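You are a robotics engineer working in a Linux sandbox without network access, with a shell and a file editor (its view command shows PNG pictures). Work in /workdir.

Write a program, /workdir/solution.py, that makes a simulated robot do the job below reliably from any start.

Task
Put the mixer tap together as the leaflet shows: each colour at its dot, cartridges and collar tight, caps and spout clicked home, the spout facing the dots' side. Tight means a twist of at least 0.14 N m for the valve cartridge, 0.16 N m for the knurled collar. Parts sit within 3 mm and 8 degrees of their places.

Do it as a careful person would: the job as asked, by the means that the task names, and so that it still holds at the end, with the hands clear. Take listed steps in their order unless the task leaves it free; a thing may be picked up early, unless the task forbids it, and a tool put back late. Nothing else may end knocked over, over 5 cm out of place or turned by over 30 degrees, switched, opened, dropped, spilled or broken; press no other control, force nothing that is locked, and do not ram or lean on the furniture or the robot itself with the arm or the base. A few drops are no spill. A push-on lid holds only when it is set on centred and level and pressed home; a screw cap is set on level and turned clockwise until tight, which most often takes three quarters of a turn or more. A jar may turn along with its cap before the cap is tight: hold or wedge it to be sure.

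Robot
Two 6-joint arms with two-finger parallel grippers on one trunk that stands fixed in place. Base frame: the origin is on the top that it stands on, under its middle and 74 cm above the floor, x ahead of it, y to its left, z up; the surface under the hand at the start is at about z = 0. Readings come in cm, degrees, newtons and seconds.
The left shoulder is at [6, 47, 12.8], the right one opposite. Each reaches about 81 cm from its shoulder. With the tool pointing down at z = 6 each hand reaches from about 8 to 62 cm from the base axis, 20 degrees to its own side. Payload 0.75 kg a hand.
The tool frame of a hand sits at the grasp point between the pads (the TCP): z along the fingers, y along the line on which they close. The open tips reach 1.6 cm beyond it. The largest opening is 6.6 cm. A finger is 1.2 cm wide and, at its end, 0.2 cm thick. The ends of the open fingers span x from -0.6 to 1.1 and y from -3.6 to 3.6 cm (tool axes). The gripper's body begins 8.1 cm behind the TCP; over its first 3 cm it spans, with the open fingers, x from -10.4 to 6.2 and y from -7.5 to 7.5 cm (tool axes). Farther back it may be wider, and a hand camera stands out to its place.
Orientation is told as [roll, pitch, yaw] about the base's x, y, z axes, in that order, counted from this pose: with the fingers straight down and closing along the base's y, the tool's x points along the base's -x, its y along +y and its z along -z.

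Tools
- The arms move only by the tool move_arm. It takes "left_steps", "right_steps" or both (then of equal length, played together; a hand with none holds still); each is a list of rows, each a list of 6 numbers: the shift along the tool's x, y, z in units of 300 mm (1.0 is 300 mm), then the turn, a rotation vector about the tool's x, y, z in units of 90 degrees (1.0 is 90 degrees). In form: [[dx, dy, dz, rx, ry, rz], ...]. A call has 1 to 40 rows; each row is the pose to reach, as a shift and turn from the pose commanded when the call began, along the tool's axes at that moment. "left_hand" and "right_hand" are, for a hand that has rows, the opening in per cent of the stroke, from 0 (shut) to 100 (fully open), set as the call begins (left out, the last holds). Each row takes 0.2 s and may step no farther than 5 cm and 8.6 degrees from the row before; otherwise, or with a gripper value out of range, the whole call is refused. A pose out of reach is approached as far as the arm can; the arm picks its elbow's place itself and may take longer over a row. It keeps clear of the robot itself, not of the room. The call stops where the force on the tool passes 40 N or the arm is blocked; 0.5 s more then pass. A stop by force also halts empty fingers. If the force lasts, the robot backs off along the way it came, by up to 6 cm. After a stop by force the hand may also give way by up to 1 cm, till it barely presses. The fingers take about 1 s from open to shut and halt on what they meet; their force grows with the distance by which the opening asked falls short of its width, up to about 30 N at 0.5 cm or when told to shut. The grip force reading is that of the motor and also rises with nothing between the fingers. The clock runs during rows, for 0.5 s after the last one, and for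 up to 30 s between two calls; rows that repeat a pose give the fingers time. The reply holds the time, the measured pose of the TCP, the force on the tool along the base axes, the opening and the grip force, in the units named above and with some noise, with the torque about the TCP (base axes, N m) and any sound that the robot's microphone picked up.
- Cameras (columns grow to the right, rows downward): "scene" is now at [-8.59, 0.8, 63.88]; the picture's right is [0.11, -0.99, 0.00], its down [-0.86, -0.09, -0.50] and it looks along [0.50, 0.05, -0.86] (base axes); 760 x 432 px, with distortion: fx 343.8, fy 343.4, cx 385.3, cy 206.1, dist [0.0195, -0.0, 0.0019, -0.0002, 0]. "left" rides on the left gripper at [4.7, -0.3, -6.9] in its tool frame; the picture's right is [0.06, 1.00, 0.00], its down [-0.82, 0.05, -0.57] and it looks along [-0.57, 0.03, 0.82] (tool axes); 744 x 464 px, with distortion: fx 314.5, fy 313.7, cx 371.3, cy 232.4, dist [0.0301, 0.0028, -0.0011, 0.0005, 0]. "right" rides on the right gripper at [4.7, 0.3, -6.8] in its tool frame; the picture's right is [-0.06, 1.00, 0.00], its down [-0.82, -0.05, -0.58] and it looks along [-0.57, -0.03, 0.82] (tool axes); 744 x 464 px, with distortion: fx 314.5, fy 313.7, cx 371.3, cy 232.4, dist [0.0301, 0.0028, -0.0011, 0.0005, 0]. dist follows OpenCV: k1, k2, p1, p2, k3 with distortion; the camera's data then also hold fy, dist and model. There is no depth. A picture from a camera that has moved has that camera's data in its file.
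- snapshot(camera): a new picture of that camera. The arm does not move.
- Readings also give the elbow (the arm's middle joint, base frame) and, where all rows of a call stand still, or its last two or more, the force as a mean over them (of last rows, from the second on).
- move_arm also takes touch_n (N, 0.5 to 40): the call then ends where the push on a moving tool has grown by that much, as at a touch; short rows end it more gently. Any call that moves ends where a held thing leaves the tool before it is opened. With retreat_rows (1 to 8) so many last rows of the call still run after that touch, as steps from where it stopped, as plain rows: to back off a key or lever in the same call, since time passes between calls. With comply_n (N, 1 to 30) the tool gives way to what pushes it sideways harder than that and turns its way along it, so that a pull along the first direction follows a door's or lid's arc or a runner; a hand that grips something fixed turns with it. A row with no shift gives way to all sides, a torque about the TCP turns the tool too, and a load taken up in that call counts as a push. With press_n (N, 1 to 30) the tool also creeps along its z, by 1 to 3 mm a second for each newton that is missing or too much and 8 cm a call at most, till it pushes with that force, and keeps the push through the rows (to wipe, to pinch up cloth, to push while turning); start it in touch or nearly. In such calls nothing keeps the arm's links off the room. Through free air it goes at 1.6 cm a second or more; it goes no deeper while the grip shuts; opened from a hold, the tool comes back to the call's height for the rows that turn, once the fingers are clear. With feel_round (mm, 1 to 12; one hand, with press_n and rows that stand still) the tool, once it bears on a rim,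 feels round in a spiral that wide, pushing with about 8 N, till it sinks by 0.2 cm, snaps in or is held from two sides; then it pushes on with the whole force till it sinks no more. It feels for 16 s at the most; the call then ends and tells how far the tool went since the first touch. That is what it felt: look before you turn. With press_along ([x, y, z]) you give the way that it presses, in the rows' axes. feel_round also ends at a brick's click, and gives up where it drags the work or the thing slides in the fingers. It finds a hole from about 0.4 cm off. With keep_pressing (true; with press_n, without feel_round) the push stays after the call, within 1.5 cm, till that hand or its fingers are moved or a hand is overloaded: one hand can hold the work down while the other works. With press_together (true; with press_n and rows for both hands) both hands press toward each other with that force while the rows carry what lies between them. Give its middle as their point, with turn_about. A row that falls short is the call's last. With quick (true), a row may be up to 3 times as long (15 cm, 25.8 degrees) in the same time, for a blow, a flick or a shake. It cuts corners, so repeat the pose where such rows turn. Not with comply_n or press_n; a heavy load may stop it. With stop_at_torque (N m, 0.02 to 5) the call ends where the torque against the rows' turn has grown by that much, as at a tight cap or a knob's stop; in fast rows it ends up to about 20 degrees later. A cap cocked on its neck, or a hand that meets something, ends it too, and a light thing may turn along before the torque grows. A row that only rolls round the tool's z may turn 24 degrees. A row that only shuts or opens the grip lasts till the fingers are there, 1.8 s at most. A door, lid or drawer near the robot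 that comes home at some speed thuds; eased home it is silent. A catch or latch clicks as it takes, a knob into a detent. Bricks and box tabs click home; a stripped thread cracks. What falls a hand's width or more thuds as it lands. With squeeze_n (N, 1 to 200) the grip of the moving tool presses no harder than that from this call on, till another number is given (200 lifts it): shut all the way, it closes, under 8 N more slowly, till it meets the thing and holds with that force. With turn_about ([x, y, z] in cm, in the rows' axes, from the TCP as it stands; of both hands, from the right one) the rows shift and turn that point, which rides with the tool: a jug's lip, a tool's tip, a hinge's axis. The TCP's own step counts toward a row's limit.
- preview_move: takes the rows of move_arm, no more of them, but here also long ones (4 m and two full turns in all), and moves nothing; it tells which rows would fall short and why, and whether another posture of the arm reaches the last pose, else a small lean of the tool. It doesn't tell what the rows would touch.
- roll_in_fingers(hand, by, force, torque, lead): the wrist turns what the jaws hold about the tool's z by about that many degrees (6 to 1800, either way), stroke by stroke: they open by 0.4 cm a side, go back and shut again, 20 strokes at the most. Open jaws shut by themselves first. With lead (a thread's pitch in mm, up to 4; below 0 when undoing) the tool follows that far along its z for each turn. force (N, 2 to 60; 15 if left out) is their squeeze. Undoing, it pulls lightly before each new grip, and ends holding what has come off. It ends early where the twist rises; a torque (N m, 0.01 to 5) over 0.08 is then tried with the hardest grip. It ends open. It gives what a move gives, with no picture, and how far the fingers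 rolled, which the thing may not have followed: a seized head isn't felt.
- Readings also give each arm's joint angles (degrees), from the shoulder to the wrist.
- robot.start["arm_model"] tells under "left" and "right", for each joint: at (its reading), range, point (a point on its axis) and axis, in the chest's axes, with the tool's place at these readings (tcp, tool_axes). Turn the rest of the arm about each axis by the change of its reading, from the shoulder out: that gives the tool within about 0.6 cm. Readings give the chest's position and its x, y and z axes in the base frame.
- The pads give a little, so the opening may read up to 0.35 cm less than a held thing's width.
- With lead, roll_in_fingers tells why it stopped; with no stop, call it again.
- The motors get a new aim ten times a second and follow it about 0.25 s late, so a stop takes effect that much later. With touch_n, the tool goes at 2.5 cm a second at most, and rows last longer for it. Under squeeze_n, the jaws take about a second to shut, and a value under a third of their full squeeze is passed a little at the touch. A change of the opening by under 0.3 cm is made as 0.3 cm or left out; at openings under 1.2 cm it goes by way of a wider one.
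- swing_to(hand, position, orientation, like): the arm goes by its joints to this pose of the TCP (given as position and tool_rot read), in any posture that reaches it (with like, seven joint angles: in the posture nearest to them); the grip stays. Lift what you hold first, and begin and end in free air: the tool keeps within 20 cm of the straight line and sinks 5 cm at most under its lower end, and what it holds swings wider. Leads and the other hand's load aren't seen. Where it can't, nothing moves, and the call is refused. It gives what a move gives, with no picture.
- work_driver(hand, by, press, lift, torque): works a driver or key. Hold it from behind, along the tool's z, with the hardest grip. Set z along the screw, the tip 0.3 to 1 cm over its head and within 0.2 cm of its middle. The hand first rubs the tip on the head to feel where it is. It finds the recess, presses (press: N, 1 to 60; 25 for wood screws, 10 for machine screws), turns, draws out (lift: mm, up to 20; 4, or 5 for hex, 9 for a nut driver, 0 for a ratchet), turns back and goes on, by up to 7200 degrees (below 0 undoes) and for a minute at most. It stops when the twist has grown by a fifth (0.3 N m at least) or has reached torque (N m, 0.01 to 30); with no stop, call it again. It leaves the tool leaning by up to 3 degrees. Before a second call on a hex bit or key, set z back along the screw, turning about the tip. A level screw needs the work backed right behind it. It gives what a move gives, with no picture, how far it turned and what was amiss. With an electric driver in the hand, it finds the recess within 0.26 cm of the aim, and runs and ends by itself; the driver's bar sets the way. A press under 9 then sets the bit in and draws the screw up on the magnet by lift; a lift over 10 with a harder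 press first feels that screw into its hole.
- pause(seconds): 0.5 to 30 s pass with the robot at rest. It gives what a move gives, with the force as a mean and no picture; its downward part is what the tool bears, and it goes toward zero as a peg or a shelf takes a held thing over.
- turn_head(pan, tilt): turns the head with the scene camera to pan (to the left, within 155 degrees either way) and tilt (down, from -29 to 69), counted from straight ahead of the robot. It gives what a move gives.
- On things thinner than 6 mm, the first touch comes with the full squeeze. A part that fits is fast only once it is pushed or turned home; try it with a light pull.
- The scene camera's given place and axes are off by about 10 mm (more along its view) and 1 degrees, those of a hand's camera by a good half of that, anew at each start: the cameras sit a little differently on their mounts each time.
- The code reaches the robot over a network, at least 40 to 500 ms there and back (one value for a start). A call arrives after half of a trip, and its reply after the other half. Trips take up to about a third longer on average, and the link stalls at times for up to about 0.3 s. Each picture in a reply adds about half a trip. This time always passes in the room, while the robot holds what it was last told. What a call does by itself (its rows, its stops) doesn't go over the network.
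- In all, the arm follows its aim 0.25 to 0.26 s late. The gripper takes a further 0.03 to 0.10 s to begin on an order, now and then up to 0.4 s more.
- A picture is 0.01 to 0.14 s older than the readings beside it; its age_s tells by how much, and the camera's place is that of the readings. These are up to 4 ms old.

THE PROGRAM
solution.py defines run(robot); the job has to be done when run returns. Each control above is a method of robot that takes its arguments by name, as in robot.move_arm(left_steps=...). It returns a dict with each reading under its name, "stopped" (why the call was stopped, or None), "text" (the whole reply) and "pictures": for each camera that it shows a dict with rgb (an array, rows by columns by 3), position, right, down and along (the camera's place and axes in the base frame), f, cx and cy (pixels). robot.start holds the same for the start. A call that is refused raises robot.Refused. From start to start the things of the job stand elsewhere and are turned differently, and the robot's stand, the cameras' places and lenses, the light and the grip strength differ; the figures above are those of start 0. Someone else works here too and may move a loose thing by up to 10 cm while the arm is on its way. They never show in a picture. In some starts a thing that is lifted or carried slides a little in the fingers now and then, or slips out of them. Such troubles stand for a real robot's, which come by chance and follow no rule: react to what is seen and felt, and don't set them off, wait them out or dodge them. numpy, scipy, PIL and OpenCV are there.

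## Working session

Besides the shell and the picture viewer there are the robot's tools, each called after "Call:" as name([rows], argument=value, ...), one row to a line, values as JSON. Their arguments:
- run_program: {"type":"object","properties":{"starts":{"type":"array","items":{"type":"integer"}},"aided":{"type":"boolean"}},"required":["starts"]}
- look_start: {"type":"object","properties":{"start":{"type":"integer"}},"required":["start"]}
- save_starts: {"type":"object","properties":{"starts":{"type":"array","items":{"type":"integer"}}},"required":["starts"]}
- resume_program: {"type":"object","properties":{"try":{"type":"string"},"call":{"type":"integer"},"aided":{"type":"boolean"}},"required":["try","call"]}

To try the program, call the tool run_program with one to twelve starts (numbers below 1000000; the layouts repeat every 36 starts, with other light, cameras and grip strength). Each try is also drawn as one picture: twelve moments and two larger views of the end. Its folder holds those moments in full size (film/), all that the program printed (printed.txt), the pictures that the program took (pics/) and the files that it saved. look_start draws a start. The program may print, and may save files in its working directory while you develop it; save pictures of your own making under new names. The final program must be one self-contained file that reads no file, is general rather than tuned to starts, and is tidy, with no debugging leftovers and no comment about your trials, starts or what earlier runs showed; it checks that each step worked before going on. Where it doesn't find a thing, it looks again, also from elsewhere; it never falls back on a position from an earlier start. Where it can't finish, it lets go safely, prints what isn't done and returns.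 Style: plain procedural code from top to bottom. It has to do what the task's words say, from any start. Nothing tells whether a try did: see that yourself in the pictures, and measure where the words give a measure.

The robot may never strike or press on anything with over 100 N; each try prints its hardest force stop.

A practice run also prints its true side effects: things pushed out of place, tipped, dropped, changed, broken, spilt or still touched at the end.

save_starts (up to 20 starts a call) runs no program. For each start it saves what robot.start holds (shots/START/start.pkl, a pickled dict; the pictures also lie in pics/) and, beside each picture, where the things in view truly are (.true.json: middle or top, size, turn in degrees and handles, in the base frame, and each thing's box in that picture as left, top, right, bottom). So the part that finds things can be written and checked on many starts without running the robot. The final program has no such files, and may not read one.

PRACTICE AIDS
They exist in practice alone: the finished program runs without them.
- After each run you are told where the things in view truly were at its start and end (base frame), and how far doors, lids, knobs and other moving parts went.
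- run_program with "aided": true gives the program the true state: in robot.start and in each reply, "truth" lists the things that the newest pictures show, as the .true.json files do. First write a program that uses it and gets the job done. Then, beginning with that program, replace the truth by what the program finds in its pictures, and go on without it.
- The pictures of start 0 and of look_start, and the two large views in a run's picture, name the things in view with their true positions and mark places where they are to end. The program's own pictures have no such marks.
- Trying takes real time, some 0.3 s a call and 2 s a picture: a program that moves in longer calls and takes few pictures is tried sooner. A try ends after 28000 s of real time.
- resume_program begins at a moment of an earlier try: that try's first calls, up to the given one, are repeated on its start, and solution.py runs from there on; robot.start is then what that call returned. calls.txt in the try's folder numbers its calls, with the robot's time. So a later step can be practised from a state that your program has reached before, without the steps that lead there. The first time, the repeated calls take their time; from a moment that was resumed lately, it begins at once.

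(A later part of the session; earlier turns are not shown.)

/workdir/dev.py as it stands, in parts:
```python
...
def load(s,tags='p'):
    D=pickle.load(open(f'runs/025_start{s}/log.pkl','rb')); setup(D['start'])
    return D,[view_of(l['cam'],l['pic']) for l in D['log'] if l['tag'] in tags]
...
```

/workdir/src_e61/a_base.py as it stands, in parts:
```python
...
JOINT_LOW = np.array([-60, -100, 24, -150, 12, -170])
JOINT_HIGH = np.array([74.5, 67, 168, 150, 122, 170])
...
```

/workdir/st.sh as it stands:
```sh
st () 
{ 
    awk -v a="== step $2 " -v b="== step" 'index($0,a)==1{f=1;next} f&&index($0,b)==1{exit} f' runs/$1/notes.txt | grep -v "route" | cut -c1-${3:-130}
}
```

```bash
cd /workdir; cat src/e_move.py src/e_plan.py
```

```text
# ---------------------------------------------------------------- moving

SOUNDS = []


def read_tool(hand, reply):
    R = Rotation.from_euler('xyz', reply[hand + '_tool_rot'], degrees=True).as_matrix() @ DOWN
    return frame(R, reply[hand + '_position'])


def take_readings(hand, reply):
    arm = ARM[hand]
    arm['q'] = inverse(hand, read_tool(hand, reply))
    arm['width'] = reply[hand + '_gripper_width']
    arm['force'], arm['torque'] = np.array(reply[hand + '_ft_force']), np.array(reply[hand + '_wrist_torque'])
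    SOUNDS.extend(re.findall('snap|pop', ' '.join(re.findall('^heard.*', reply['text'], re.MULTILINE))))


def clicked():
    """Whether the part at hand has snapped home and not popped out since."""
    return SOUNDS[-1:] == ['snap']


def heed_slip(robot, hand):
    """The load has slipped: either the fingers have caught it again by a thinner part, or it lies somewhere below them."""
    arm, load = ARM[hand], ARM[hand]['load']
    take_readings(hand, robot.pause(seconds=1.5))
    note('  DROPPED', load['name'], (tips(hand) @ load['held'])[:3, 3], ARM[hand]['width'], DEBUG['calls'])  # DEBUG
    if arm['width'] > 0.3:
        hanging = shifted(load['held'], 2 * UP)
        load.update(width=arm['width'], held=hanging, gripped=hanging)
    else:
        load['pose'] = shifted(load['pose'], (tips(hand) @ load['held'] - load['pose'])[:3, 3] * [1, 1, 0])
        load['lost'], arm['load'] = True, None


def send(robot, hand, steps, **options):
    """One call of move_arm. Returns whether it ran to its end, without a slip."""
    arm, reply = ARM[hand], robot.move_arm(**{hand + '_steps': steps}, **options)
    take_readings(hand, reply)
    slipped = arm['load'] and ('left the tool' in reply['text'] or arm['width'] < 0.5 * arm['load']['width'])
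    if slipped:
        heed_slip(robot, hand)
    if reply['stopped'] or 'out of reach' in reply['text']:
        note('STOP', hand, [l for l in reply['text'].splitlines() if l.startswith(('stopped', 'out'))])  # DEBUG
        arm['command'] = arm['q']
        return False
    return not slipped


def drive(robot, hand, aims):
    """Send the motors through these joint angles, in rows of a size that the robot takes."""
    commands = [ARM[hand]['command']]
    for aim in aims:
        old, new = forward(hand, np.array([commands[-1], aim]))[0]
        rows = int(max(length(new[:3, 3] - old[:3, 3]) / 4.2, length(rotvec(new @ np.linalg.inv(old))) / 7.6)) + 1
        commands += list(np.linspace(commands[-1], aim, rows + 1)[1:])
    poses = forward(hand, np.array(commands))[0]
    for first in range(0, len(poses) - 1, 40):
        steps = np.linalg.inv(poses[first]) @ poses[first + 1:first + 41]
        if not send(robot, hand, np.c_[steps[:, :3, 3] / 30, rotvec(steps) / 90].tolist()):
            return False
    ARM[hand]['command'] = commands[-1]
    return True


def leads(hand, q):
    """How far each motor's aim has to lead its joint: by the sag under the weight, and either way by the friction."""
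    upper, fore, roll, wrist = np.sin(np.radians([q[1] + ELBOW_BEND, q[1] + q[2], q[3], q[4]]))
    weight = 1.27 if ARM[hand]['load'] and ARM[hand]['load']['name'] == 'spout' else 1
    return (weight * np.array([0, -0.82 * upper - 0.62 * fore, -0.5 * fore, 0.5 * fore * roll * wrist, 0, 0]),
            np.array([0.18, 0.42 + 0.68 * abs(upper), 0.43, 0.12, 0.19, 0.16]))


def follow(robot, hand, path):
    """Bring the joints through these angles, and leave them at ease, so that they don't creep on."""
    at, way, aims = ARM[hand]['q'].copy(), np.zeros(6), []
    for q in path:
        moves = np.abs(q - at) > 0.09
        way, at = np.where(moves, np.sign(q - at), way), np.where(moves, q, at)
        sag, friction = leads(hand, at)
        aims.append(at + sag + way * friction)
    q0 = ARM[hand]['q']  # DEBUG
    done = drive(robot, hand, aims + [aims[-1]] * 2 + [at + sag])
    DEBUG.setdefault('moves', []).append((hand, q0, at, way, ARM[hand]['q'], len(path), ARM[hand]['load'] and ARM[hand]['load']['name'], DEBUG['calls']))  # DEBUG
    return done


def anchor(robot, hand):
    """Rows count from the commanded pose, which can't be read and drifts; a swing to where the hand is makes it known."""
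    aim = ARM[hand]['q'] + leads(hand, ARM[hand]['q'])[0]
    T = forward(hand, aim)[0]
    orientation = Rotation.from_matrix(T[:3, :3] @ DOWN).as_euler('xyz', degrees=True)
    with suppress(robot.Refused):
        take_readings(hand, robot.swing_to(hand=hand, position=T[:3, 3].tolist(), orientation=orientation.tolist(),
                                           like=np.insert(aim, 2, 0).tolist()))
        ARM[hand]['command'] = aim
    if ARM[hand]['command'] is not aim: note('  ANCHOR REFUSED', hand, aim)  # DEBUG


def straight(hand, start, goal, step):
    """Joint angles along the straight way between two fingertip frames."""
    move = np.r_[goal[:3, 3] - start[:3, 3], rotvec(goal @ np.linalg.inv(start))]
    share = np.linspace(0, 1, int(max(length(move[:3]) / step, length(move[3:]) / 6)) + 2)[1:, None]
    R = Rotation.from_rotvec(share * move[3:], degrees=True).as_matrix() @ start[:3, :3]
    return joints_for(hand, frame(R, start[:3, 3] + share * move[:3]))


def sweep(start, goal, step=6.0):
    return np.linspace(start, goal, int(np.abs(goal - start).max() / step) + 2)[1:]


def slide(robot, hand, goal, step=0.6):
    """Move straight. The elbow and the wrist are finer than the shoulder, so they take over its smallest moves."""
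    path = straight(hand, tips(hand), goal, step)
    ways = tips(hand, path[-1] + 0.01 * np.eye(6))[:, :3, 3] - tips(hand, path[-1])[:3, 3]
    for joint in (0, 1):
        spared = path[:, joint] - ARM[hand]['q'][joint]
        if np.abs(spared).max() < 0.27:
            path[:, joint] -= spared
            path[:, 2:5] += np.outer(spared, np.linalg.lstsq(ways[2:5].T, ways[joint], rcond=0.1)[0])
    return follow(robot, hand, path)


def settle(robot, hand, goal, within):
    """Move straight, and again if need be, till the fingertips are that close to the goal as seen from above."""
    for _ in range(5):
        if not slide(robot, hand, goal, 0.5):
            return False
        if length((tips(hand) - goal)[:2, 3]) < within:
            break
    return True


def lower(robot, hand, goal):
    """Move down gently, and again if the height isn't right. Returns how far above the goal the hand is held up."""
    for attempt in range(4):
        if not slide(robot, hand, goal, 0.3):
            return np.inf
        short = (tips(hand) - goal)[2, 3]
        DEBUG['shorts'] = DEBUG.get('shorts', [])[:attempt] + [round(short, 2)]  # DEBUG
        if not 0.12 < abs(short) < 0.7 or short > 0 and attempt == 2:
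            break
    return short


def wriggle(robot, hand, goal, radius):
    """Move straight, while the wrist leads the fingertips round in small circles."""
    path = straight(hand, tips(hand), goal, 0.025)
    circles = turn(2, 50 * np.arange(len(path)))[:, :2, 0] / [np.sin(np.radians(path[0, 4])), 1]
    path[:-1, 3:5] += np.degrees(radius / HAND_LENGTH) * circles[:-1]
    return follow(robot, hand, path)


def feel_height(robot, hand, touching):
    """Touch a level surface lightly. Returns how much higher the fingertips meet it than at the expected frame."""
    for depth in (0.3, 0.6, 0.9):
        slide(robot, hand, shifted(touching, -depth * UP), 0.3)
        height = (tips(hand) - touching)[2, 3]
        if height + depth > 0.28:
            break
    note('  felt %.2f' % height, depth, ARM[hand]['force'])  # DEBUG
    return height


def relax(robot, hand):
    drive(robot, hand, [ARM[hand]['q'] + leads(hand, ARM[hand]['q'])[0]])


def jaws(robot, hand, width, squeeze=200):
    return send(robot, hand, [[0] * 6], squeeze_n=squeeze, **{hand + '_hand': 100 * min(width / FULL_OPENING, 1)})


def aloft(hand, reach, bearing, height, heading, pitch):
    """Joint angles for a pose that is told from the shoulder, alike for both arms."""
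    place = shoulder(hand) * [1, 1, 0] + reach * turn(2, SIDE[hand] * bearing)[:, 0] + height * UP
    return joints_for(hand, tip_frame(place, SIDE[hand] * (bearing + heading), pitch))


# ---------------------------------------------------------------- keeping clear of things

def block(low, high, spacing):
    """Points that fill a box."""
    axes = [np.linspace(a, b, int((b - a) / spacing) + 2) for a, b in zip(low, high)]
    return np.stack(np.meshgrid(*axes), -1).reshape(-1, 3)


def filling(shape, spacing):
    """Points that fill a shape's solids."""
    points = []
    for s in shape:
        radius = s['radii'][0]
        box = block((-radius, -radius, 0), (radius, radius, s['height']), spacing)
        box[:, :2] *= (np.abs(box[:, :2]).max(1) / np.maximum(length(box[:, :2]), 1e-6))[:, None]
        points.append(carry(s['T'], box))
    return np.concatenate(points)


def furnish():
    """Note what stands still, and the bounds beyond which walls may begin."""
    leaflet, tap = WORLD['leaflet'], WORLD['tap']
    robot_body = [solid(0, 1, 5.5), solid(1, 60, 6.2)]
    for hand in SIDE:
        base = [solid(0, 1.5, 11.1), solid(1.5, 13, 10.6), solid(13, 20, 6.5)]
        robot_body += moved(base, frame(p=shoulder(hand) * [1, 1, 0]))
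    stands = [carry(thing['pose'], block((-2.7, -2.7, 0), (2.7, 2.7, 2.6), 0.5))
              for thing in WORLD['things'] if thing['name'] == 'spout']
    WORLD['fixtures'] = np.concatenate(stands + [
        carry(tap, block(*BOARD, 0.5)), carry(tap, block((-2.9, -10.6, 2.4), (2.9, 10.6, 4.4), 0.5)),
        carry(tap, block((-1.5, -14.2, 0), (1.5, 14.2, 0.7), 0.5)), carry(tap, filling(SHAPES['bosses'], 0.4)),
        carry(WORLD['rack'], block(*RACK, 0.3)), carry(leaflet, block((-SHEET[0] - 0.3, 0, -0.6), SHEET + [0.3, 1, 0], 0.6)),
        filling(robot_body, 1.2)])
    places = np.array([thing['pose'][:3, 3] for thing in WORLD['things']])
    WORLD['bounds'] = [max(places[:, 0].max() + 6, leaflet[0, 3] + 18), max(places[:, 1].max() + 9, 57),
                       max(9 - places[:, 1].min(), 62)]


def obstacles(without=None):
    """Points on everything but the given thing: the fixtures, the parts, and a hand that holds one of them."""
    parts = [carry(thing['pose'], filling(SHAPES[thing['name']], 0.3)) for thing in WORLD['things'] if thing is not without]
    hands = [carry(tips(hand), np.r_[HAND_BODY, finger_points(ARM[hand]['width'])[:, :3]])
             for hand in SIDE if ARM[hand]['load'] and ARM[hand]['load'] is not without]
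    return cKDTree(np.concatenate([WORLD['fixtures']] + parts + hands))


def finger_points(opening):
    """Points on both fingers in the fingertips' frame, each with the distance that counts as a touch."""
    return np.array([[x, side * (opening / 2 + y), -d, 0.15 + 0.08 * taper]
                     for d in np.r_[0:3:0.5, 3:13:1.0] for taper in [min(d, 8.8)] for side in (-1, 1)
                     for x in np.linspace(max(-0.5 - 0.37 * d, -3.4), 0.5 + 0.2 * taper, 3) for y in (0, 0.2 + 0.45 * taper)])


HAND_BODY = np.concatenate([block(low, high, 1.8) for low, high in [
    ((-2.9, -5.4, -12.1), (2.1, 5.4, -8.9)), ((3.8, -2.2, -11.1), (5.8, 2.2, -8.9)),
    ((-11.4, -2.5, -16.1), (-3, 2.5, -11.1)), ((-4.2, -3.8, -21), (3.4, 3.8, -13.5))]])


def distance_to_room(points, room, most):
    ahead, left, right = WORLD['bounds']
    return np.min([room.query(points, distance_upper_bound=most)[0], ahead - points[..., 0],
                   left - points[..., 1], right + points[..., 1]], 0)


def gaps(hand, q, opening, room, load=np.zeros((0, 3))):
    """The room that is left round the arm, the hand and the points of its load, for each set of joint angles."""
    T, fingers = tips(hand, q), finger_points(opening)
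    body, elbow = carry(T, HAND_BODY), forward(hand, q)[1]
    forearm = np.linspace(elbow, T[..., :3, 3] - 21.6 * T[..., :3, 2], 5, axis=-2)
    return np.concatenate([distance_to_room(carry(T, fingers[:, :3]), room, 3) - fingers[:, 3],
                           np.minimum(distance_to_room(body, room, 3.5), body[..., 2] + 0.2) - 0.8,
                           distance_to_room(carry(T, load), room, 2.5) - 0.2,
                           distance_to_room(forearm, room, 7) - 4.5], -1).min(-1).clip(None, 2)


def strain(hand, frames):
    """How awkward it is for an arm to bring its fingertips to these frames; infinite where it can't."""
    q, lean = joints_for(hand, frames), np.degrees(np.arccos(np.clip(-frames[..., 2, 2], -1, 1)))
    spare = np.minimum(q - JOINT_LOW, JOINT_HIGH - q) / [6, 10, 15, 30, 15, 40]
    cost = (np.maximum(1 - spare, 0) ** 2).sum(-1) + (lean / 45) ** 2 + (q[..., 3] / 120) ** 2 + (q[..., 5] / 200) ** 2
    cost += np.maximum(5 - q[..., 2] / 12, 0) ** 2  # a stretched arm is unsteady
    return np.where(in_range(q) & (lean < 57) & (np.abs(frames[..., 2, 1]) < 0.18), cost, np.inf)


def backed(T, cm):
    return T @ frame(p=[0, 0, -cm])


def visit_cost(hand, frames, opening, room, extra=0.0, most=24, limit=np.inf):
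    """The cost of coming to each frame, along the tool's axis or from above. Only the cheapest few are checked and count."""
    stages = np.array([frames, backed(frames, 2), backed(frames, HOVER), shifted(frames, LIFT * UP)])
    rough, cost = strain(hand, stages).max(0) + extra, np.full(len(frames), np.inf)
    best = [k for k in np.argsort(rough)[:most] if rough[k] < limit]
    if best:
        gap = gaps(hand, joints_for(hand, stages[:, best]), opening, room).min(0)
        cost[best] = rough[best] + np.where(gap > 0.1, 5 * np.maximum(1 - gap / 1.3, 0) ** 2, np.inf)
    return cost


def raised(hand, q, height):
    """The joint angles with the fingertips at least that high, and drawn in as far as that needs."""
    T = tips(hand, q)
    inward = (shoulder(hand) - T[:3, 3]) * [1, 1, 0]
    shifts = max(height - T[2, 3], 0) * UP + np.arange(0, 20, 2)[:, None] * inward / length(inward)
    choices = joints_for(hand, shifted(T, shifts))
    return choices[in_range(choices, 0.5).argmax()] if in_range(choices, 0.5).any() and T[2, 3] < height else q


def route(hand, goal, opening, room, load):
    """The lowest way to the joint angles that keeps well clear of everything: its corners, and whether it is free."""
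    start, routes = ARM[hand]['q'], []
    vias = [[raised(hand, start, height), raised(hand, goal, height)] for height in (0, 6, 9, 12, 15, 19, 23, 26)]
    vias += [[first[0], aloft(hand, *middle), last[1]] for first in vias[1::2] for last in vias[1::2] for middle in WAYPOINTS]
    for via in vias:
        corners = [start] + via + [goal]
        q = np.concatenate([sweep(a, b, 1.5) for a, b in zip(corners, corners[1:])])
        T, gap = tips(hand, q), gaps(hand, q, opening, room, load)
        gap = np.minimum(gap, carry(T, np.r_[load, [[0, 0, 0]]])[..., 2].min(-1))
        ends = np.minimum(length(T[:, :3, 3] - T[0, :3, 3]) / 5 + gap[0], length(T[:, :3, 3] - T[-1, :3, 3]) / 5 + gap[-1])
        lack = np.maximum(np.minimum(ends - 0.3, 1.9) - gap, 0)
        routes.append((corners[1:], np.all((gap > 0) | (lack < 0.3)), np.sum(lack ** 3)))
        DEBUG['lack'] = routes[-1] is min(routes, key=lambda r: (not r[1], r[2])) and (lack.max(), gap[lack.argmax()]) or DEBUG['lack']  # DEBUG
        if lack.max() == 0:
            break
    return min(routes, key=lambda r: (not r[1], r[2]))[:2]


# ---------------------------------------------------------------- choosing grips and ways

def grips(name):
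    """The ways to hold a thing, each with the fingertips' frame in the thing's and a rank: 0 if it can be fitted from
    that grip, 1 if it can only be put elsewhere, 2 if that is a makeshift for tight places."""
    part, found = PARTS[name], []

    def add(rank, point, heading, pitch, width, cost, room=1.4, bite=0.3):
        found.append({'T': backed(tip_frame(point, heading, pitch), -bite), 'heading': heading, 'width': width,
                      'opening': min(width + room, FULL_OPENING), 'rank': rank, 'cost': cost})
    if name == 'spout':
        for heading in (0, 180):
            for pitch in range(-55, 46, 5):
                add(0, arch(75), heading, pitch, part['width'], 0, bite=1.0)
        return found
    for pitch in range(-55, 46, 5) if name in STEADY else range(-90, 91, 5) if name in REVERSIBLE else range(-180, 180, 5):
        rise = (0.3 + 0.3 * abs(np.sin(np.radians(pitch)))) * UP
        point, heading = part['tip'] * UP + rise, 45 * (name == 'handle')
        if abs(pitch) > 55:  # the thing lies, or is upturned: the fingertips keep back from its top
            point = np.minimum(point, np.maximum((height_of(name) - 0.25) * UP - rise, 0.4 * UP))
        if name == 'handle' and abs(pitch) > 15:
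            add(1, 0.6 * UP + rise, 0, pitch, 5.5, 1)
        elif pitch % 10 == 0 or abs(pitch) > 30:
            add(int(abs(pitch) > 10), point, heading, pitch, part['width'], abs(pitch) / 40 * (abs(pitch) <= 10))
            for skew in (0,) if 'cartridge' in name or abs(pitch) > 55 else (-5, 0, 5):
                add(2, point, heading + skew, pitch, part['width'], 1, room=0.7)
        if 'cartridge' in name and abs(pitch) <= 90:
            add(2, 4.4 * UP, 0, pitch, 0.8, 1, room=0.8)
        if 'cartridge' in name and abs(pitch) >= 90:
            add(2, 0.15 * UP, 0, pitch, 1.8, 2, room=0.8)
        if 'cartridge' in name and abs(pitch) == 90:
            add(2, 1.8 * UP, 0, pitch, part['width'], 4, room=0.8, bite=-0.3)
        for heading in [*range(-30, 31, 15), *range(150, 211, 15)] if name == 'handle' and pitch % 10 == 5 else ():
            add(2, [2.4, 0, 0.45] + rise, heading, pitch, 1.1, 2, room=1.0)
        for heading in (90, -90) if name == 'base ring' and pitch % 10 == 5 else ():
            add(2, point + [1.95, 0, 0], heading, pitch, 0.7, 2, room=1.0)
    return found


def symmetries(name):
    turns = yawed({'handle': range(0, 360, 90), 'spout': [0]}.get(name, range(0, 360, 15)))
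    return np.r_[turns, turns @ upside_down(name)] if name in REVERSIBLE else turns


def fitting(hand, boss, name, grip, room):
    """The cost of fitting a thing from this grip, and the thing's turn about its boss as it goes on."""
    part = PARTS[name]
    if name == 'spout':
        turns = np.arange(0, 360, 10)
        frames = shifted(WORLD['tap'] @ yawed(turns), (part['release'] + 1.6) * UP) @ grip['T']
        cost = visit_cost(hand, frames, grip['opening'], room, np.abs(turns - 180) / 180)
        return cost.min(), turns[cost.argmin()]
    if (hand, boss) not in WORLD['seats']:
        return np.inf, 0
    angle = SIDE[hand] * WORKING_HEADING - grip['heading']
    heights = np.outer([part['release'], part['rims'][0] + ENTRY], UP)
    return strain(hand, shifted(WORLD['seats'][hand, boss] @ yawed(angle), heights) @ grip['T']).max(), angle


def resting_places(name, boss, room):
    """Free places on the table, each with the cost of getting the thing on from there to its boss: first upright ones;
    then, for a thing that can't be stood up from where it lies, ones on its side; last, ones upside down."""
    spots = TABLE[::8, ::8][open_table()[::8, ::8]]
    free = room.query(spots + UP)[0] - max(length(filling(SHAPES[name], 1)[:, :2]))
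    keep = (free > 1.8) & (spots[:, 0] > 8) & (spots[:, 0] < 50) & (np.abs(spots[:, 1]) < 42)
    spots, crowding = spots[keep], 3 * np.maximum(1 - free[keep] / 5, 0) ** 2
    onward, plain = np.full(len(spots), np.inf), min(grips(name), key=lambda grip: (grip['rank'], grip['cost']))
    for hand in SIDE:
        frames = tip_frame(spots + (PARTS[name]['tip'] + HOVER) * UP, SIDE[hand] * WORKING_HEADING)
        taking = np.maximum(strain(hand, frames), strain(hand, shifted(frames, -HOVER * UP)))
        onward = np.minimum(onward, 2 * taking + fitting(hand, boss, name, plain, room)[0])
    ready, turns = np.isfinite(onward), symmetries(name)[:24]
    onward[~ready] = onward.min() + 8 + 0.2 * cKDTree(spots[ready]).query(spots[~ready])[0]
    places, costs = (frame(p=spots)[:, None] @ turns).reshape(-1, 4, 4), np.repeat(onward + crowding, len(turns))
    yield places, costs
    if name not in STEADY:
        lying = (frame(p=spots[crowding < 0.5])[:, None] @ on_its_side(name)[::2]).reshape(-1, 4, 4)
        frames, opening = lying @ tip_frame((PARTS[name]['tip'] + 0.35) * UP, 180, 40), PARTS[name]['width'] + 1.8
        righting = np.min([visit_cost(hand, frames, opening, room, most=200) for hand in SIDE], 0)
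        yield (lying[:, None] @ yawed([0, 180])).reshape(-1, 4, 4), np.repeat(righting + 8, 2)
    if name in CUPPED:
        yield places @ upside_down(name), costs + 16


def plan(thing, boss):
    """The best next move for a thing: a hand, a grip, the turn of the thing within its symmetry, and either nothing more,
    to fit it at once, or a place on the table from where it can be taken better."""
    name, room, picks = thing['name'], obstacles(thing), []
    turns, best, on_table = symmetries(name), {'cost': np.inf}, thing['pose'][2, 3] < 4
    for rank, good_enough in enumerate([RELAY_COST, 3 * RELAY_COST, np.inf]):
        for hand in SIDE:
            for grip in [grip for grip in grips(name) if grip['rank'] == rank]:
                frames = thing['pose'] @ turns @ grip['T']
                cost = visit_cost(hand, frames, grip['opening'], room, grip['cost'] + setbacks(thing, hand, frames), limit=best['cost'])
                if cost.min() < best['cost']:
                    picks.append({'cost': cost.min(), 'hand': hand, 'grip': grip, 'turn': turns[cost.argmin()], 'place': None})
                    onward, angle = fitting(hand, boss, name, grip, room) if rank == 0 and on_table else (np.inf, 0)
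                    best = min(best, dict(picks[-1], cost=cost.min() + onward, angle=angle), key=lambda move: move['cost'])
        for places, onward in resting_places(name, boss, room) if rank and name != 'spout' else ():
            for move in sorted(picks, key=lambda move: move['cost']):
                allowed = best['cost'] - RELAY_COST - move['cost']
                worth, grip = onward < allowed, move['grip']
                if worth.any():
                    cost = visit_cost(move['hand'], places[worth] @ grip['T'], grip['opening'], room, onward[worth], 60, allowed)
                    if cost.min() < allowed:
                        best = dict(move, cost=RELAY_COST + move['cost'] + cost.min(), place=places[worth][cost.argmin()])
            if 'hand' in best:
                break
        if best['cost'] < good_enough:
            return best
    return None


def plan_swivel(spout, angle):
    """The hand and the grip that can turn the fitted spout farthest toward that angle, and by how much."""
    room, angles, choices = obstacles(spout), np.linspace(0, angle, int(abs(angle) / 10) + 2), []
    for hand in SIDE:
        for grip in grips('spout'):
            cost = np.maximum.accumulate(visit_cost(hand, spout['pose'] @ yawed(angles) @ grip['T'], grip['opening'], room))
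            cost += np.abs(angle - angles) / 10 + 3 * (angles != angle) + setbacks(spout, hand, spout['pose'] @ grip['T'][None])
            choices.append({'cost': cost.min(), 'hand': hand, 'grip': grip, 'turn': np.eye(4), 'angle': angles[cost.argmin()]})
    return min([move for move in choices if np.isfinite(move['cost'])], key=lambda move: move['cost'], default=None)


def viewpoints(hand, point):
    """Two postures in which a hand's camera looks down aslant at a point, from different sides."""
    headings, pitches, away = [values.ravel() for values in np.meshgrid(np.arange(0, 360, 10), [-40, -48, -56], [15, 17.5, 20, 23])]
    eyes = point - away[:, None] * turn(2, headings)[..., 0] + 8.5 * UP
    frames = tip_frame(eyes, headings, pitches) @ frame(p=ARM[hand]['tips'][:3, 3] - ARM[hand]['mount'][:3, 3])
    cost = strain(hand, frames) + away / 4
    gap = gaps(hand, joints_for(hand, frames[np.isfinite(cost)]), FULL_OPENING, obstacles())
    cost[np.isfinite(cost)] += np.where(gap > 0.7, 2 * (2 - gap), np.inf)
    pairs = cost[:, None] + cost + 12 * np.cos(np.radians(headings[:, None] - headings)) ** 2
    best = sorted(np.unravel_index(pairs.argmin(), pairs.shape), key=lambda k: -cost[k])
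    return list(joints_for(hand, frames[best])) if np.isfinite(pairs.min()) else []


def setbacks(thing, hand, frames):
    """An extra cost for grips like those that were tried in vain on this thing where it lies."""
    cost = np.zeros(len(frames))
    for other, T in thing.get('tried', []):
        near = np.exp(-(length((frames - T)[:, :3, 3]) / 1.5) ** 2)
        cost += near * (2 + 5 * (other == hand) * np.exp(-(length(rotvec(frames @ np.linalg.inv(T))) / 20) ** 2))
    return cost
```

```bash
cd /workdir; ls runs/066_start167; tail -30 runs/066_start167/notes.txt | cut -c1-250; tail -40 runs/066_start167/calls.txt | cut -c1-220; cat lg.py | head -60
```

```text
calls.txt
film
film.png
log.pkl
moves.pkl
notes.txt
pics
printed.txt
solution.py
state0.pkl
state1.pkl
state10.pkl
state11.pkl
state12.pkl
state13.pkl
state14.pkl
state15.pkl
state16.pkl
state2.pkl
state3.pkl
state4.pkl
state5.pkl
state6.pkl
state7.pkl
state8.pkl
state9.pkl
state99.pkl
  at [ 0.11  0.19 -0.04]
  shut 1.71 [ 0.12  0.16 -0.05] elbow 107
  route right 3 lack 0.0 gap 2.0 [23.   23.68 23.68]
  route left 3 lack 0.0 gap 2.0 [22.06 14.25 14.25]
  route left 4 lack 0.0 gap 2.0 [14.29 19.   14.25 14.25]
  spigot [ 0.17 -0.29  1.76] tilt [-2.07 -0.13] 0.54 collar [0.06 0.05 0.12] 0.50 w 1.71
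  down 7.25 [0. 0.] [-0.07 -0.12  0.18] [-0.   -0.04 -0.12] [-1.4 -4.3 -5.6] 0.26 -0.12
  down [0.05 0.07 0.27] [-0.9 -0.8 -1.6] 0.27 0.27 0.27
  placed 
swivel right -80 of -80 cost 5.3 head 80 pitch -5
  route left 3 lack 0.0 gap 2.0 [14.37 22.   22.  ]
  route right 3 lack 0.0 gap 2.0 [23.61 23.49 23.49]
  locate [0.04 0.23 0.  ] 1.67
  locate [-0.01 -0.05  0.  ] 1.70
  at [-0.08  0.01 -0.07]
  shut 1.71 [-0.06  0.01 -0.06] elbow 58
STOP right []
  turned -80.9 [ 0.13 -0.9   0.02] [-1.5 -8.2  0.2]
STOP right []
STOP right []
  locate [-0.11 -0.48  0.  ] 0.57
  placed  askew 3.4
swivel left 3 of 3 cost 0.6 head -3 pitch 0
  route right 3 lack 0.1 gap -0.0 [18.55 26.   22.  ]
  route left 3 lack 0.0 gap 2.0 [22.1  23.51 23.51]
  locate [-0.09 -1.39  0.  ] 0.59
  locate [-0.15 -0.3   0.  ] 0.37
== step 99 calls 1306 cpu 215
  route left 3 lack 0.0 gap 1.2 [23. 23. 22.]
  route right 3 lack 0.0 gap 2.0 [22.06 22.   22.  ]
1272 2258.2 s move_arm
1273 2259.1 s move_arm
1274 2262.1 s move_arm
1275 2262.1 s snapshot
1276 2266.0 s move_arm
1277 2266.8 s swing_to
1278 2270.7 s move_arm
1279 2271.4 s swing_to
1280 2273.3 s move_arm
1281 2273.3 s snapshot
1282 2276.1 s move_arm
1283 2276.2 s snapshot
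1284 2278.2 s move_arm
1285 2279.5 s move_arm
1286 2281.2 s move_arm
1287 2282.6 s move_arm
1288 2284.2 s move_arm
1289 2285.5 s move_arm
1290 2286.7 s move_arm
1291 2286.7 s snapshot
1292 2293.5 s move_arm
1293 2294.2 s move_arm
1294 2295.2 s move_arm
1295 2295.9 s move_arm
1296 2296.0 s snapshot
1297 2297.9 s move_arm
1298 2298.6 s swing_to
1299 2308.0 s move_arm
1300 2309.6 s move_arm
1301 2310.3 s swing_to
1302 2314.6 s move_arm
1303 2316.0 s move_arm
1304 2316.0 s snapshot
1305 2319.0 s move_arm
1306 2319.1 s snapshot
1307 2320.1 s swing_to
1308 2322.4 s move_arm
1309 2326.8 s move_arm
1310 2328.1 s move_arm
1311 2328.9 s swing_to
from dev import *
def logs(run):
    d=sorted(glob.glob(f'runs/{run}*'))[0]; L=[]
    with open(d+'/log.pkl','rb') as f:
        while 1:
            try: L.append(pickle.load(f))
            except EOFError: break
    S=pickle.load(open(d+'/state0.pkl','rb')); ARM.clear(); ARM.update(S['arm']); WORLD.clear(); WORLD.update(S['world'])
    return L
def V(l):
    v=dict(l['view']); v['rgb']=cv2.imdecode(v['rgb'],1); return v
def tile(l,zoom=240,size=None,outl=True):
    v=V(l); n=l.get('name') or l['boss']+' boss'; sh=SHAPES[n]; pose=l['pose'] if 'pose' in l else WORLD['seats'][v['hand'],l['boss']]
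    if n=='spout': sh=sh+SHAPES['spigot']; im=v['rgb'][:,:,::-1].copy(); e=outline(moved(sh,pose),v['T'][:3,3],.15)[0]; [cv2.circle(im,(int(p[0]),int(p[1])),1,(0,255,0),-1) for p in project(v,e[:,0]).clip(-1e3,1e3)]; return cv2.resize(im[:,140:604],(zoom,zoom),interpolation=cv2.INTER_AREA)[::-1,::-1].copy()
    im=draw(v,sh,pose,size=size,zoom=zoom)[::-1,::-1].copy(); cv2.putText(im,'%s %d'%(l['tag'],l['calls']),(2,12),0,.4,(0,255,255)); return im
if __name__=='__main__':
    L=logs(sys.argv[1]); ims=[tile(l,size=None if l['tag']=='seat' else 75 if 'ring' not in l['name'] and 'handle' not in l['name'] and 'collar' not in l['name'] else 110) for l in L if eval(sys.argv[2],dict(n=l.get('name',''),t=l['tag'],c=l['calls']))]
    mont(ims[:int(sys.argv[3]) if len(sys.argv)>3 else 24],6,'tmp/m.png',1)
```

```bash
cd /workdir; cat runs/066_start167/printed.txt | tail -20 | cut -c1-400; ls runs/066_start167/film runs/066_start167/pics | tail -30; python3 - <<'E'
from lg import *
import pickle
m=pickle.load(open('runs/066_start167/moves.pkl','rb'))
np.set_printoptions(precision=1,suppress=True,linewidth=200)
for x in m[-16:]: print(x[0],x[1],x[2],x[4],x[5],x[7])
print(JOINT_LOW,JOINT_HIGH)
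E
```

```text
Not done: spout at the middle boss
908_right.json
908_right.png
920_left.json
920_left.png
922_left.json
922_left.png
929_left.json
929_left.png
936_left.json
936_left.png
941_left.json
941_left.png
945_left.json
945_left.png
952_left.json
952_left.png
958_left.json
958_left.png
960_left.json
960_left.png
965_left.json
965_left.png
972_left.json
972_left.png
980_left.json
980_left.png
984_left.json
984_left.png
998_left.json
998_left.png
left [ 70.6 -10.4 124.1 -11.9  26.2  22.7] [  7.6 -21.3 110.    3.1  89.9   0.6] [  7.1 -21.4 109.9   3.3  90.    0. ] 11 1278
right [ 68.7  20.8  58.8  -0.6  87.6 -14.4] [ 70.4  27.5  47.4  -3.9 101.1 -12.8] [ 70.5  27.5  47.3  -3.9 101.3 -12.8] 3 1280
right [ 70.6  27.6  47.1  -3.9 101.4 -12.7] [ 70.6  27.1  53.6  -4.4  95.4 -13.8] [ 70.5  27.   53.7  -4.3  95.2 -13.8] 6 1282
right [ 70.6  27.2  53.5  -4.4  95.2 -13.8] [ 70.6  26.7  57.1  -4.4  92.3 -13.8] [ 70.5  26.8  56.9  -4.3  92.4 -13.8] 3 1284
right [ 70.5  26.8  56.9  -4.3  92.4 -13.8] [ 70.5  26.8  56.9  -4.1  92.5 -13.8] [ 70.5  26.7  57.   -4.1  92.4 -13.8] 1 1285
right [ 70.5  26.7  57.   -4.1  92.4 -13.8] [ 70.5  26.7  58.3  -4.1  91.1 -13.8] [ 70.5  26.7  58.6  -4.1  91.  -13.7] 3 1286
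right [ 70.5  26.7  58.6  -4.1  91.  -13.7] [ 70.5  26.7  58.3  -4.1  91.1 -13.8] [ 70.5  26.7  57.5  -4.1  91.7 -13.7] 1 1287
right [ 70.5  26.7  57.5  -4.1  91.7 -13.7] [ 70.5  26.7  58.3  -4.1  91.1 -13.7] [ 70.5  26.7  58.6  -4.1  90.9 -13.7] 2 1288
right [ 70.5  26.7  58.6  -4.1  90.9 -13.7] [ 70.5  26.7  58.4  -4.1  91.  -13.8] [ 70.5  26.7  58.2  -4.1  91.  -13.7] 1 1289
right [ 70.7  26.8  58.   -4.2  91.  -13.6] [ 77.1  39.   37.4 -10.  103.7  72.4] [76.7 34.7 44.9 -9.7 99.3 59.2] 34 1292
right [76.7 34.9 44.7 -9.7 99.3 59.4] [ 77.2  42.6  20.5 -10.2 115.7  58.3] [76.7 34.8 44.8 -9.6 99.2 59.4] 9 1295
right [76.7 34.9 44.6 -9.7 99.4 59.4] [  9.9 -21.5 102.5  -4.8  99.3  -1. ] [  9.5 -22.3 103.5  -5.   98.8  -1.4] 12 1299
right [  9.5 -22.3 103.5  -5.   98.8  -1.4] [  9.8 -22.2 110.8  -4.8  91.8  -1. ] [  9.6 -22.3 111.1  -4.9  92.   -1.2] 2 1300
left [  7.2 -21.4 109.9   3.2  89.9   0.1] [ 70.9  22.6  53.6   3.3 102.1  69. ] [ 71.   22.2  54.8   3.4 101.5  68.8] 12 1302
left [ 71.   22.2  54.8   3.4 101.5  68.8] [ 70.9  22.6  53.6   3.4 102.1  69. ] [ 70.8  22.4  53.9   3.3 102.   68.8] 1 1303
left [ 70.8  22.4  54.    3.4 102.   68.8] [71.5 24.5 56.   3.3 97.8 69.2] [71.4 24.8 55.7  3.3 97.9 69.2] 7 1305
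[ -60 -100   24 -150   12 -170] [ 74.5  67.  168.  150.  122.  170. ]
```

```bash
cd /workdir; . ./st.sh; st 066_start168 12 260; echo ------; st 066_start173 14 260; st 066_start173 15 260; st 066_start173 16 260
```

```text
strainer middle right [ 18.92 -11.96] cost 4.6 head 75 pitch -20 w 2.5 ('relay', array([22.8,  6.4,  0. ]))
  locate [ 0.   -0.03  0.  ] 0.97
  locate [ 0.02 -0.02  0.  ] 0.94
  at [0.1  0.01 0.05]
  shut 2.42 [0.05 0.06 0.04] elbow 129
  square -0.04 0.70
  in hand [0. 0. 0.] 0.79 w 2.42 
strainer middle left [22.8  6.4] cost 0.1 head -75 pitch 0 w 2.5 
  locate [-0.09  0.33  0.  ] 0.43
  FAILED [22.78  6.4   5.37] 
------
spout seal middle left [43.63  9.84] cost 0.6 head -60 pitch 0 w 2.5 
  locate [0.07 0.07 0.  ] 1.26
  locate [0. 0. 0.] 1.15
  at [ 0.08 -0.02  0.05]
  shut 1.54 [ 0.03 -0.05  0.04] elbow 65
  square -0.04 0.70
  in hand [0. 0. 0.] 0.95 w 1.54 
  down 7.14 [0. 0.] [-0.01  0.05 -0.15] [-0.09  0.19 -0.04] [-1.1  0.9 -1.3] -0.04
  last 
  placed 
  tamp [0.02 0.1  0.01] [-2.6  3.5 -2.2] 1.93 0.01
  in place 0.29 caught 0.25 [0.16 0.08 0.65] 
collar middle left [29.48 34.84] cost 0.0 head -30 pitch 0 w 4.4 
  locate [-0.09  0.1   0.  ] 1.07
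  locate [0.02 0.   0.  ] 0.99
  at [ 0.09  0.01 -0.04]
  shut 4.34 [-0.03  0.03 -0.05] elbow 135
  square 0.05 0.70
  in hand [0. 0. 0.] 0.89 w 4.34 
  down 6.85 [0. 0.] [0.01 0.03 0.01] [-0.03  0.01 -0.1 ] [-2.5  2.8 -2.2] -0.1
  down [ 0.01 -0.02  0.02] [ 2.4 -2.4 -0.4] 0.02
  last 
  placed 
  screwed 1206 w4.31 z0.16 0.06 w4.31 z0.02 0.11 w4.31 z-0.15 0.01 w4.31 z-0.21 0.09 w4.31 z-0.07 0.07 w4.31 z0.02 0.04 w4.31 z0.10 0.07 w4.31 z0.08 0.08 w4.20 z-0.07 0.05 w4.20 z0.13 0.03 w4.20 z-0.03 0.05 0.03 0.05 0.05 0.06 w4.20 z-0.04 0.07 0.05 0.06 0.04 
  placed 
spout middle right [ 45.18 -18.31] cost 1.2 head 90 pitch -28 w 1.8 
  locate [ 0.19 -0.15  0.  ] 1.69
  locate [0.08 0.   0.  ] 1.57
  at [ 0.12  0.   -0.05]
  shut 1.74 [ 0.13 -0.01 -0.06] elbow 91
  spigot [ 0.04 -0.05  1.24] tilt [ 1.62 -2.35] 0.43 collar [-0.05 -0.18 -0.08] 0.44 w 1.74
  down 7.25 [0. 0.] [-0.08 -0.    0.01] [0.02 0.1  0.49] [2.6 5.8 6.2] 0.52 0.46 0.49
  spigot [ 0.23 -0.03  0.22] tilt [-2.19  2.29] 0.52 collar [-0.01 -0.19 -0.05] 0.43 w 1.74
  down 7.25 [-0.06  0.05] [ 0.04 -0.09  0.02] [-0.01 -0.07  0.64] [-1.1 -1.4  1. ] 0.68 0.64 0.64
  spigot [ 0.19 -0.07 -0.04] tilt [-1.32 -0.21] 0.53 collar [ 0.01 -0.22 -0.09] 0.39 w 1.74
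  down 7.25 [ 0.01 -0.11] [0.01 0.06 0.1 ] [-0.07  0.08  0.6 ] [-2.3 -3.6 -0.4] 0.62 0.6 0.6
  spigot [ 0.09  0.1  -0.05] tilt [-1.15 -0.48] 0.52 collar [ 0.   -0.18 -0.1 ] 0.41 w 1.74
  down 7.25 [0.08 0.1 ] [-0.04  0.03  0.  ] [-0.05  0.05  0.62] [-1.7 -4.   1.3] 0.65 0.63 0.62
  spigot [ 0.17 -0.1   0.1 ] tilt [-0.37 -0.09] 0.53 collar [ 0.   -0.18 -0.08] 0.42 w 1.74
  down 7.25 [-0.15 -0.03] [-0.01  0.01  0.  ] [0.01 0.06 0.69] [2.  3.1 6.3] 0.68 0.67 0.69
  spigot [ 0.22 -0.1  -0.19] tilt [-0.92 -0.46] 0.53 collar [-0.01 -0.17 -0.09] 0.40 w 1.74
  down 7.25 [ 0.14 -0.09] [0.01 0.02 0.01] [-0.04  0.06  0.56] [-2.5 -4.5 -1.6] 0.58 0.56 0.56
  spigot [-0.04  0.02 -0.04] tilt [ 0.1  -0.77] 0.52 collar [-0.01 -0.19 -0.1 ] 0.38 w 1.71
  down 7.25 [-0.05  0.18] [-0.03 -0.03  0.06] [-0.11 -0.15  0.51] [-2.6 -4.4 -1.3] 0.56 0.55 0.51
  spigot [ 0.31 -0.06  0.  ] tilt [-1.27  0.12] 0.53 collar [-0.01 -0.19 -0.1 ] 0.40 w 1.71
  down 7.25 [-0.09 -0.18] [-0.08 -0.05  0.17] [0.01 0.11 0.99] [-0.6 -1.4  2.7] 0.99
  spigot [-0.1  -0.46 -0.12] tilt [0.39 0.38] 0.51 collar [-0.03 -0.21 -0.09] 0.46 w 1.71
  down 7.25 [0.2  0.07] [0.02 0.04 0.06] [-0.07 -0.02  0.53] [2.8 5.7 5.7] 0.62 0.57 0.53
  spigot [0.02 0.03 0.15] tilt [-0.31 -0.28] 0.50 collar [-0.03 -0.18 -0.08] 0.43 w 1.68
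  down 7.25 [-0.21  0.09] [ 0.02 -0.01  0.22] [-0.03 -0.02  0.3 ] [1.8 3.9 1. ] 0.37 0.35 0.3
  spigot [ 0.55 -0.06  0.33] tilt [-1.37 -0.02] 0.52 collar [-0.02 -0.18 -0.07] 0.44 w 1.48
  down 7.25 [ 0.1  -0.21] [ 0.02 -0.01 -0.01] [0.1  0.05 0.55] [1.8 2.6 0.6] 0.59 0.56 0.55
  spigot [-0.09  0.14 -0.06] tilt [ 0.16 -1.47] 0.52 collar [-0.03 -0.18 -0.07] 0.40 w 1.46
  down 7.25 [0.07 0.24] [-0.1  -0.06  0.04] [0.01 0.11 0.48] [-0.4  0.4 -0.9] 0.51 0.49 0.48
  spigot [ 0.14 -0.28 -0.23] tilt [-0.67  0.45] 0.54 collar [-0.04 -0.19 -0.08] 0.44 w 1.46
  down 7.25 [-0.23 -0.13] [ 0.02  0.02 -0.13] [-0.08 -0.09  0.31] [-0.3 -1.8 -3.2] 0.58 0.32 0.31
  down [0.11 0.18 1.86] [-0.3  0.6  8.9] 1.86
   ['heard: thud'] call 1568
   ['heard: thud'] call 1569
  placed 
swivel right -50 of -50 cost 3.2 head -130 pitch 25
  locate [ 0.33 -0.68  0.  ] 0.29
```

```bash
cd /workdir; python3 lg.py 066_start173 "n in ('spout seal','collar','bush') and t in ('held','last','placed','in place','screwed')" 18; cp tmp/m.png tmp/m173.png; python3 lg.py 066_start168 "n=='strainer'" 24; cp tmp/m.png tmp/m168.png; grep -n "JOINT_LOW\|def in_range" -A2 src/a_base.py | head -30; python3 -c "
import pickle,glob
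s=pickle.load(open(sorted(glob.glob('shots/*/start.pkl'))[0],'rb'))
for j in s['arm_model']['right']['joints'] if 'joints' in s['arm_model']['right'] else s['arm_model']['right'].items(): print(j)
"
```

```text
16:JOINT_LOW = np.array([-60, -100, 24, -150, 12, -170])
17-JOINT_HIGH = np.array([74.5, 67, 168, 150, 122, 170])
18-FULL_OPENING = 6.6
--
120:def in_range(q, spare=0.0):
121:    return ((q > JOINT_LOW + spare) & (q < JOINT_HIGH - spare)).all(-1)
('at', [53.84, 27.58, 0.0, 48.28, 0.01, 105.16, 53.57])
('range', [[-175.0, 175.0], [-104.0, 70.0], [0.0, 0.0], [2.0, 178.0], [-175.0, 175.0], [-105.0, 126.0], [-175.0, 175.0]])
('point', [[6.0, -47.0, -4.8], [6.0, -47.0, 0.0], [6.0, -47.0, 0.0], [17.31, -31.53, 23.84], [28.75, -15.87, 28.73], [34.47, -8.04, 31.17], [34.36, -8.19, 20.7]])
('axis', [[0.0, 0.0, 1.0], [-0.8074, 0.5901, 0.0], [0.0, 0.0, 0.0], [-0.8074, 0.5901, 0.0], [0.5722, 0.7829, 0.2444], [-0.8074, 0.59, 0.0001], [-0.0106, -0.0143, -0.9998]])
('slides', [False, False, False, False, False, False, False])
('tcp', [34.27, -8.32, 11.2])
('tool_axes', [[-0.9999, -0.0039, 0.0099], [-0.004, 0.9999, -0.0142], [-0.0098, -0.0143, -0.9999]])
```

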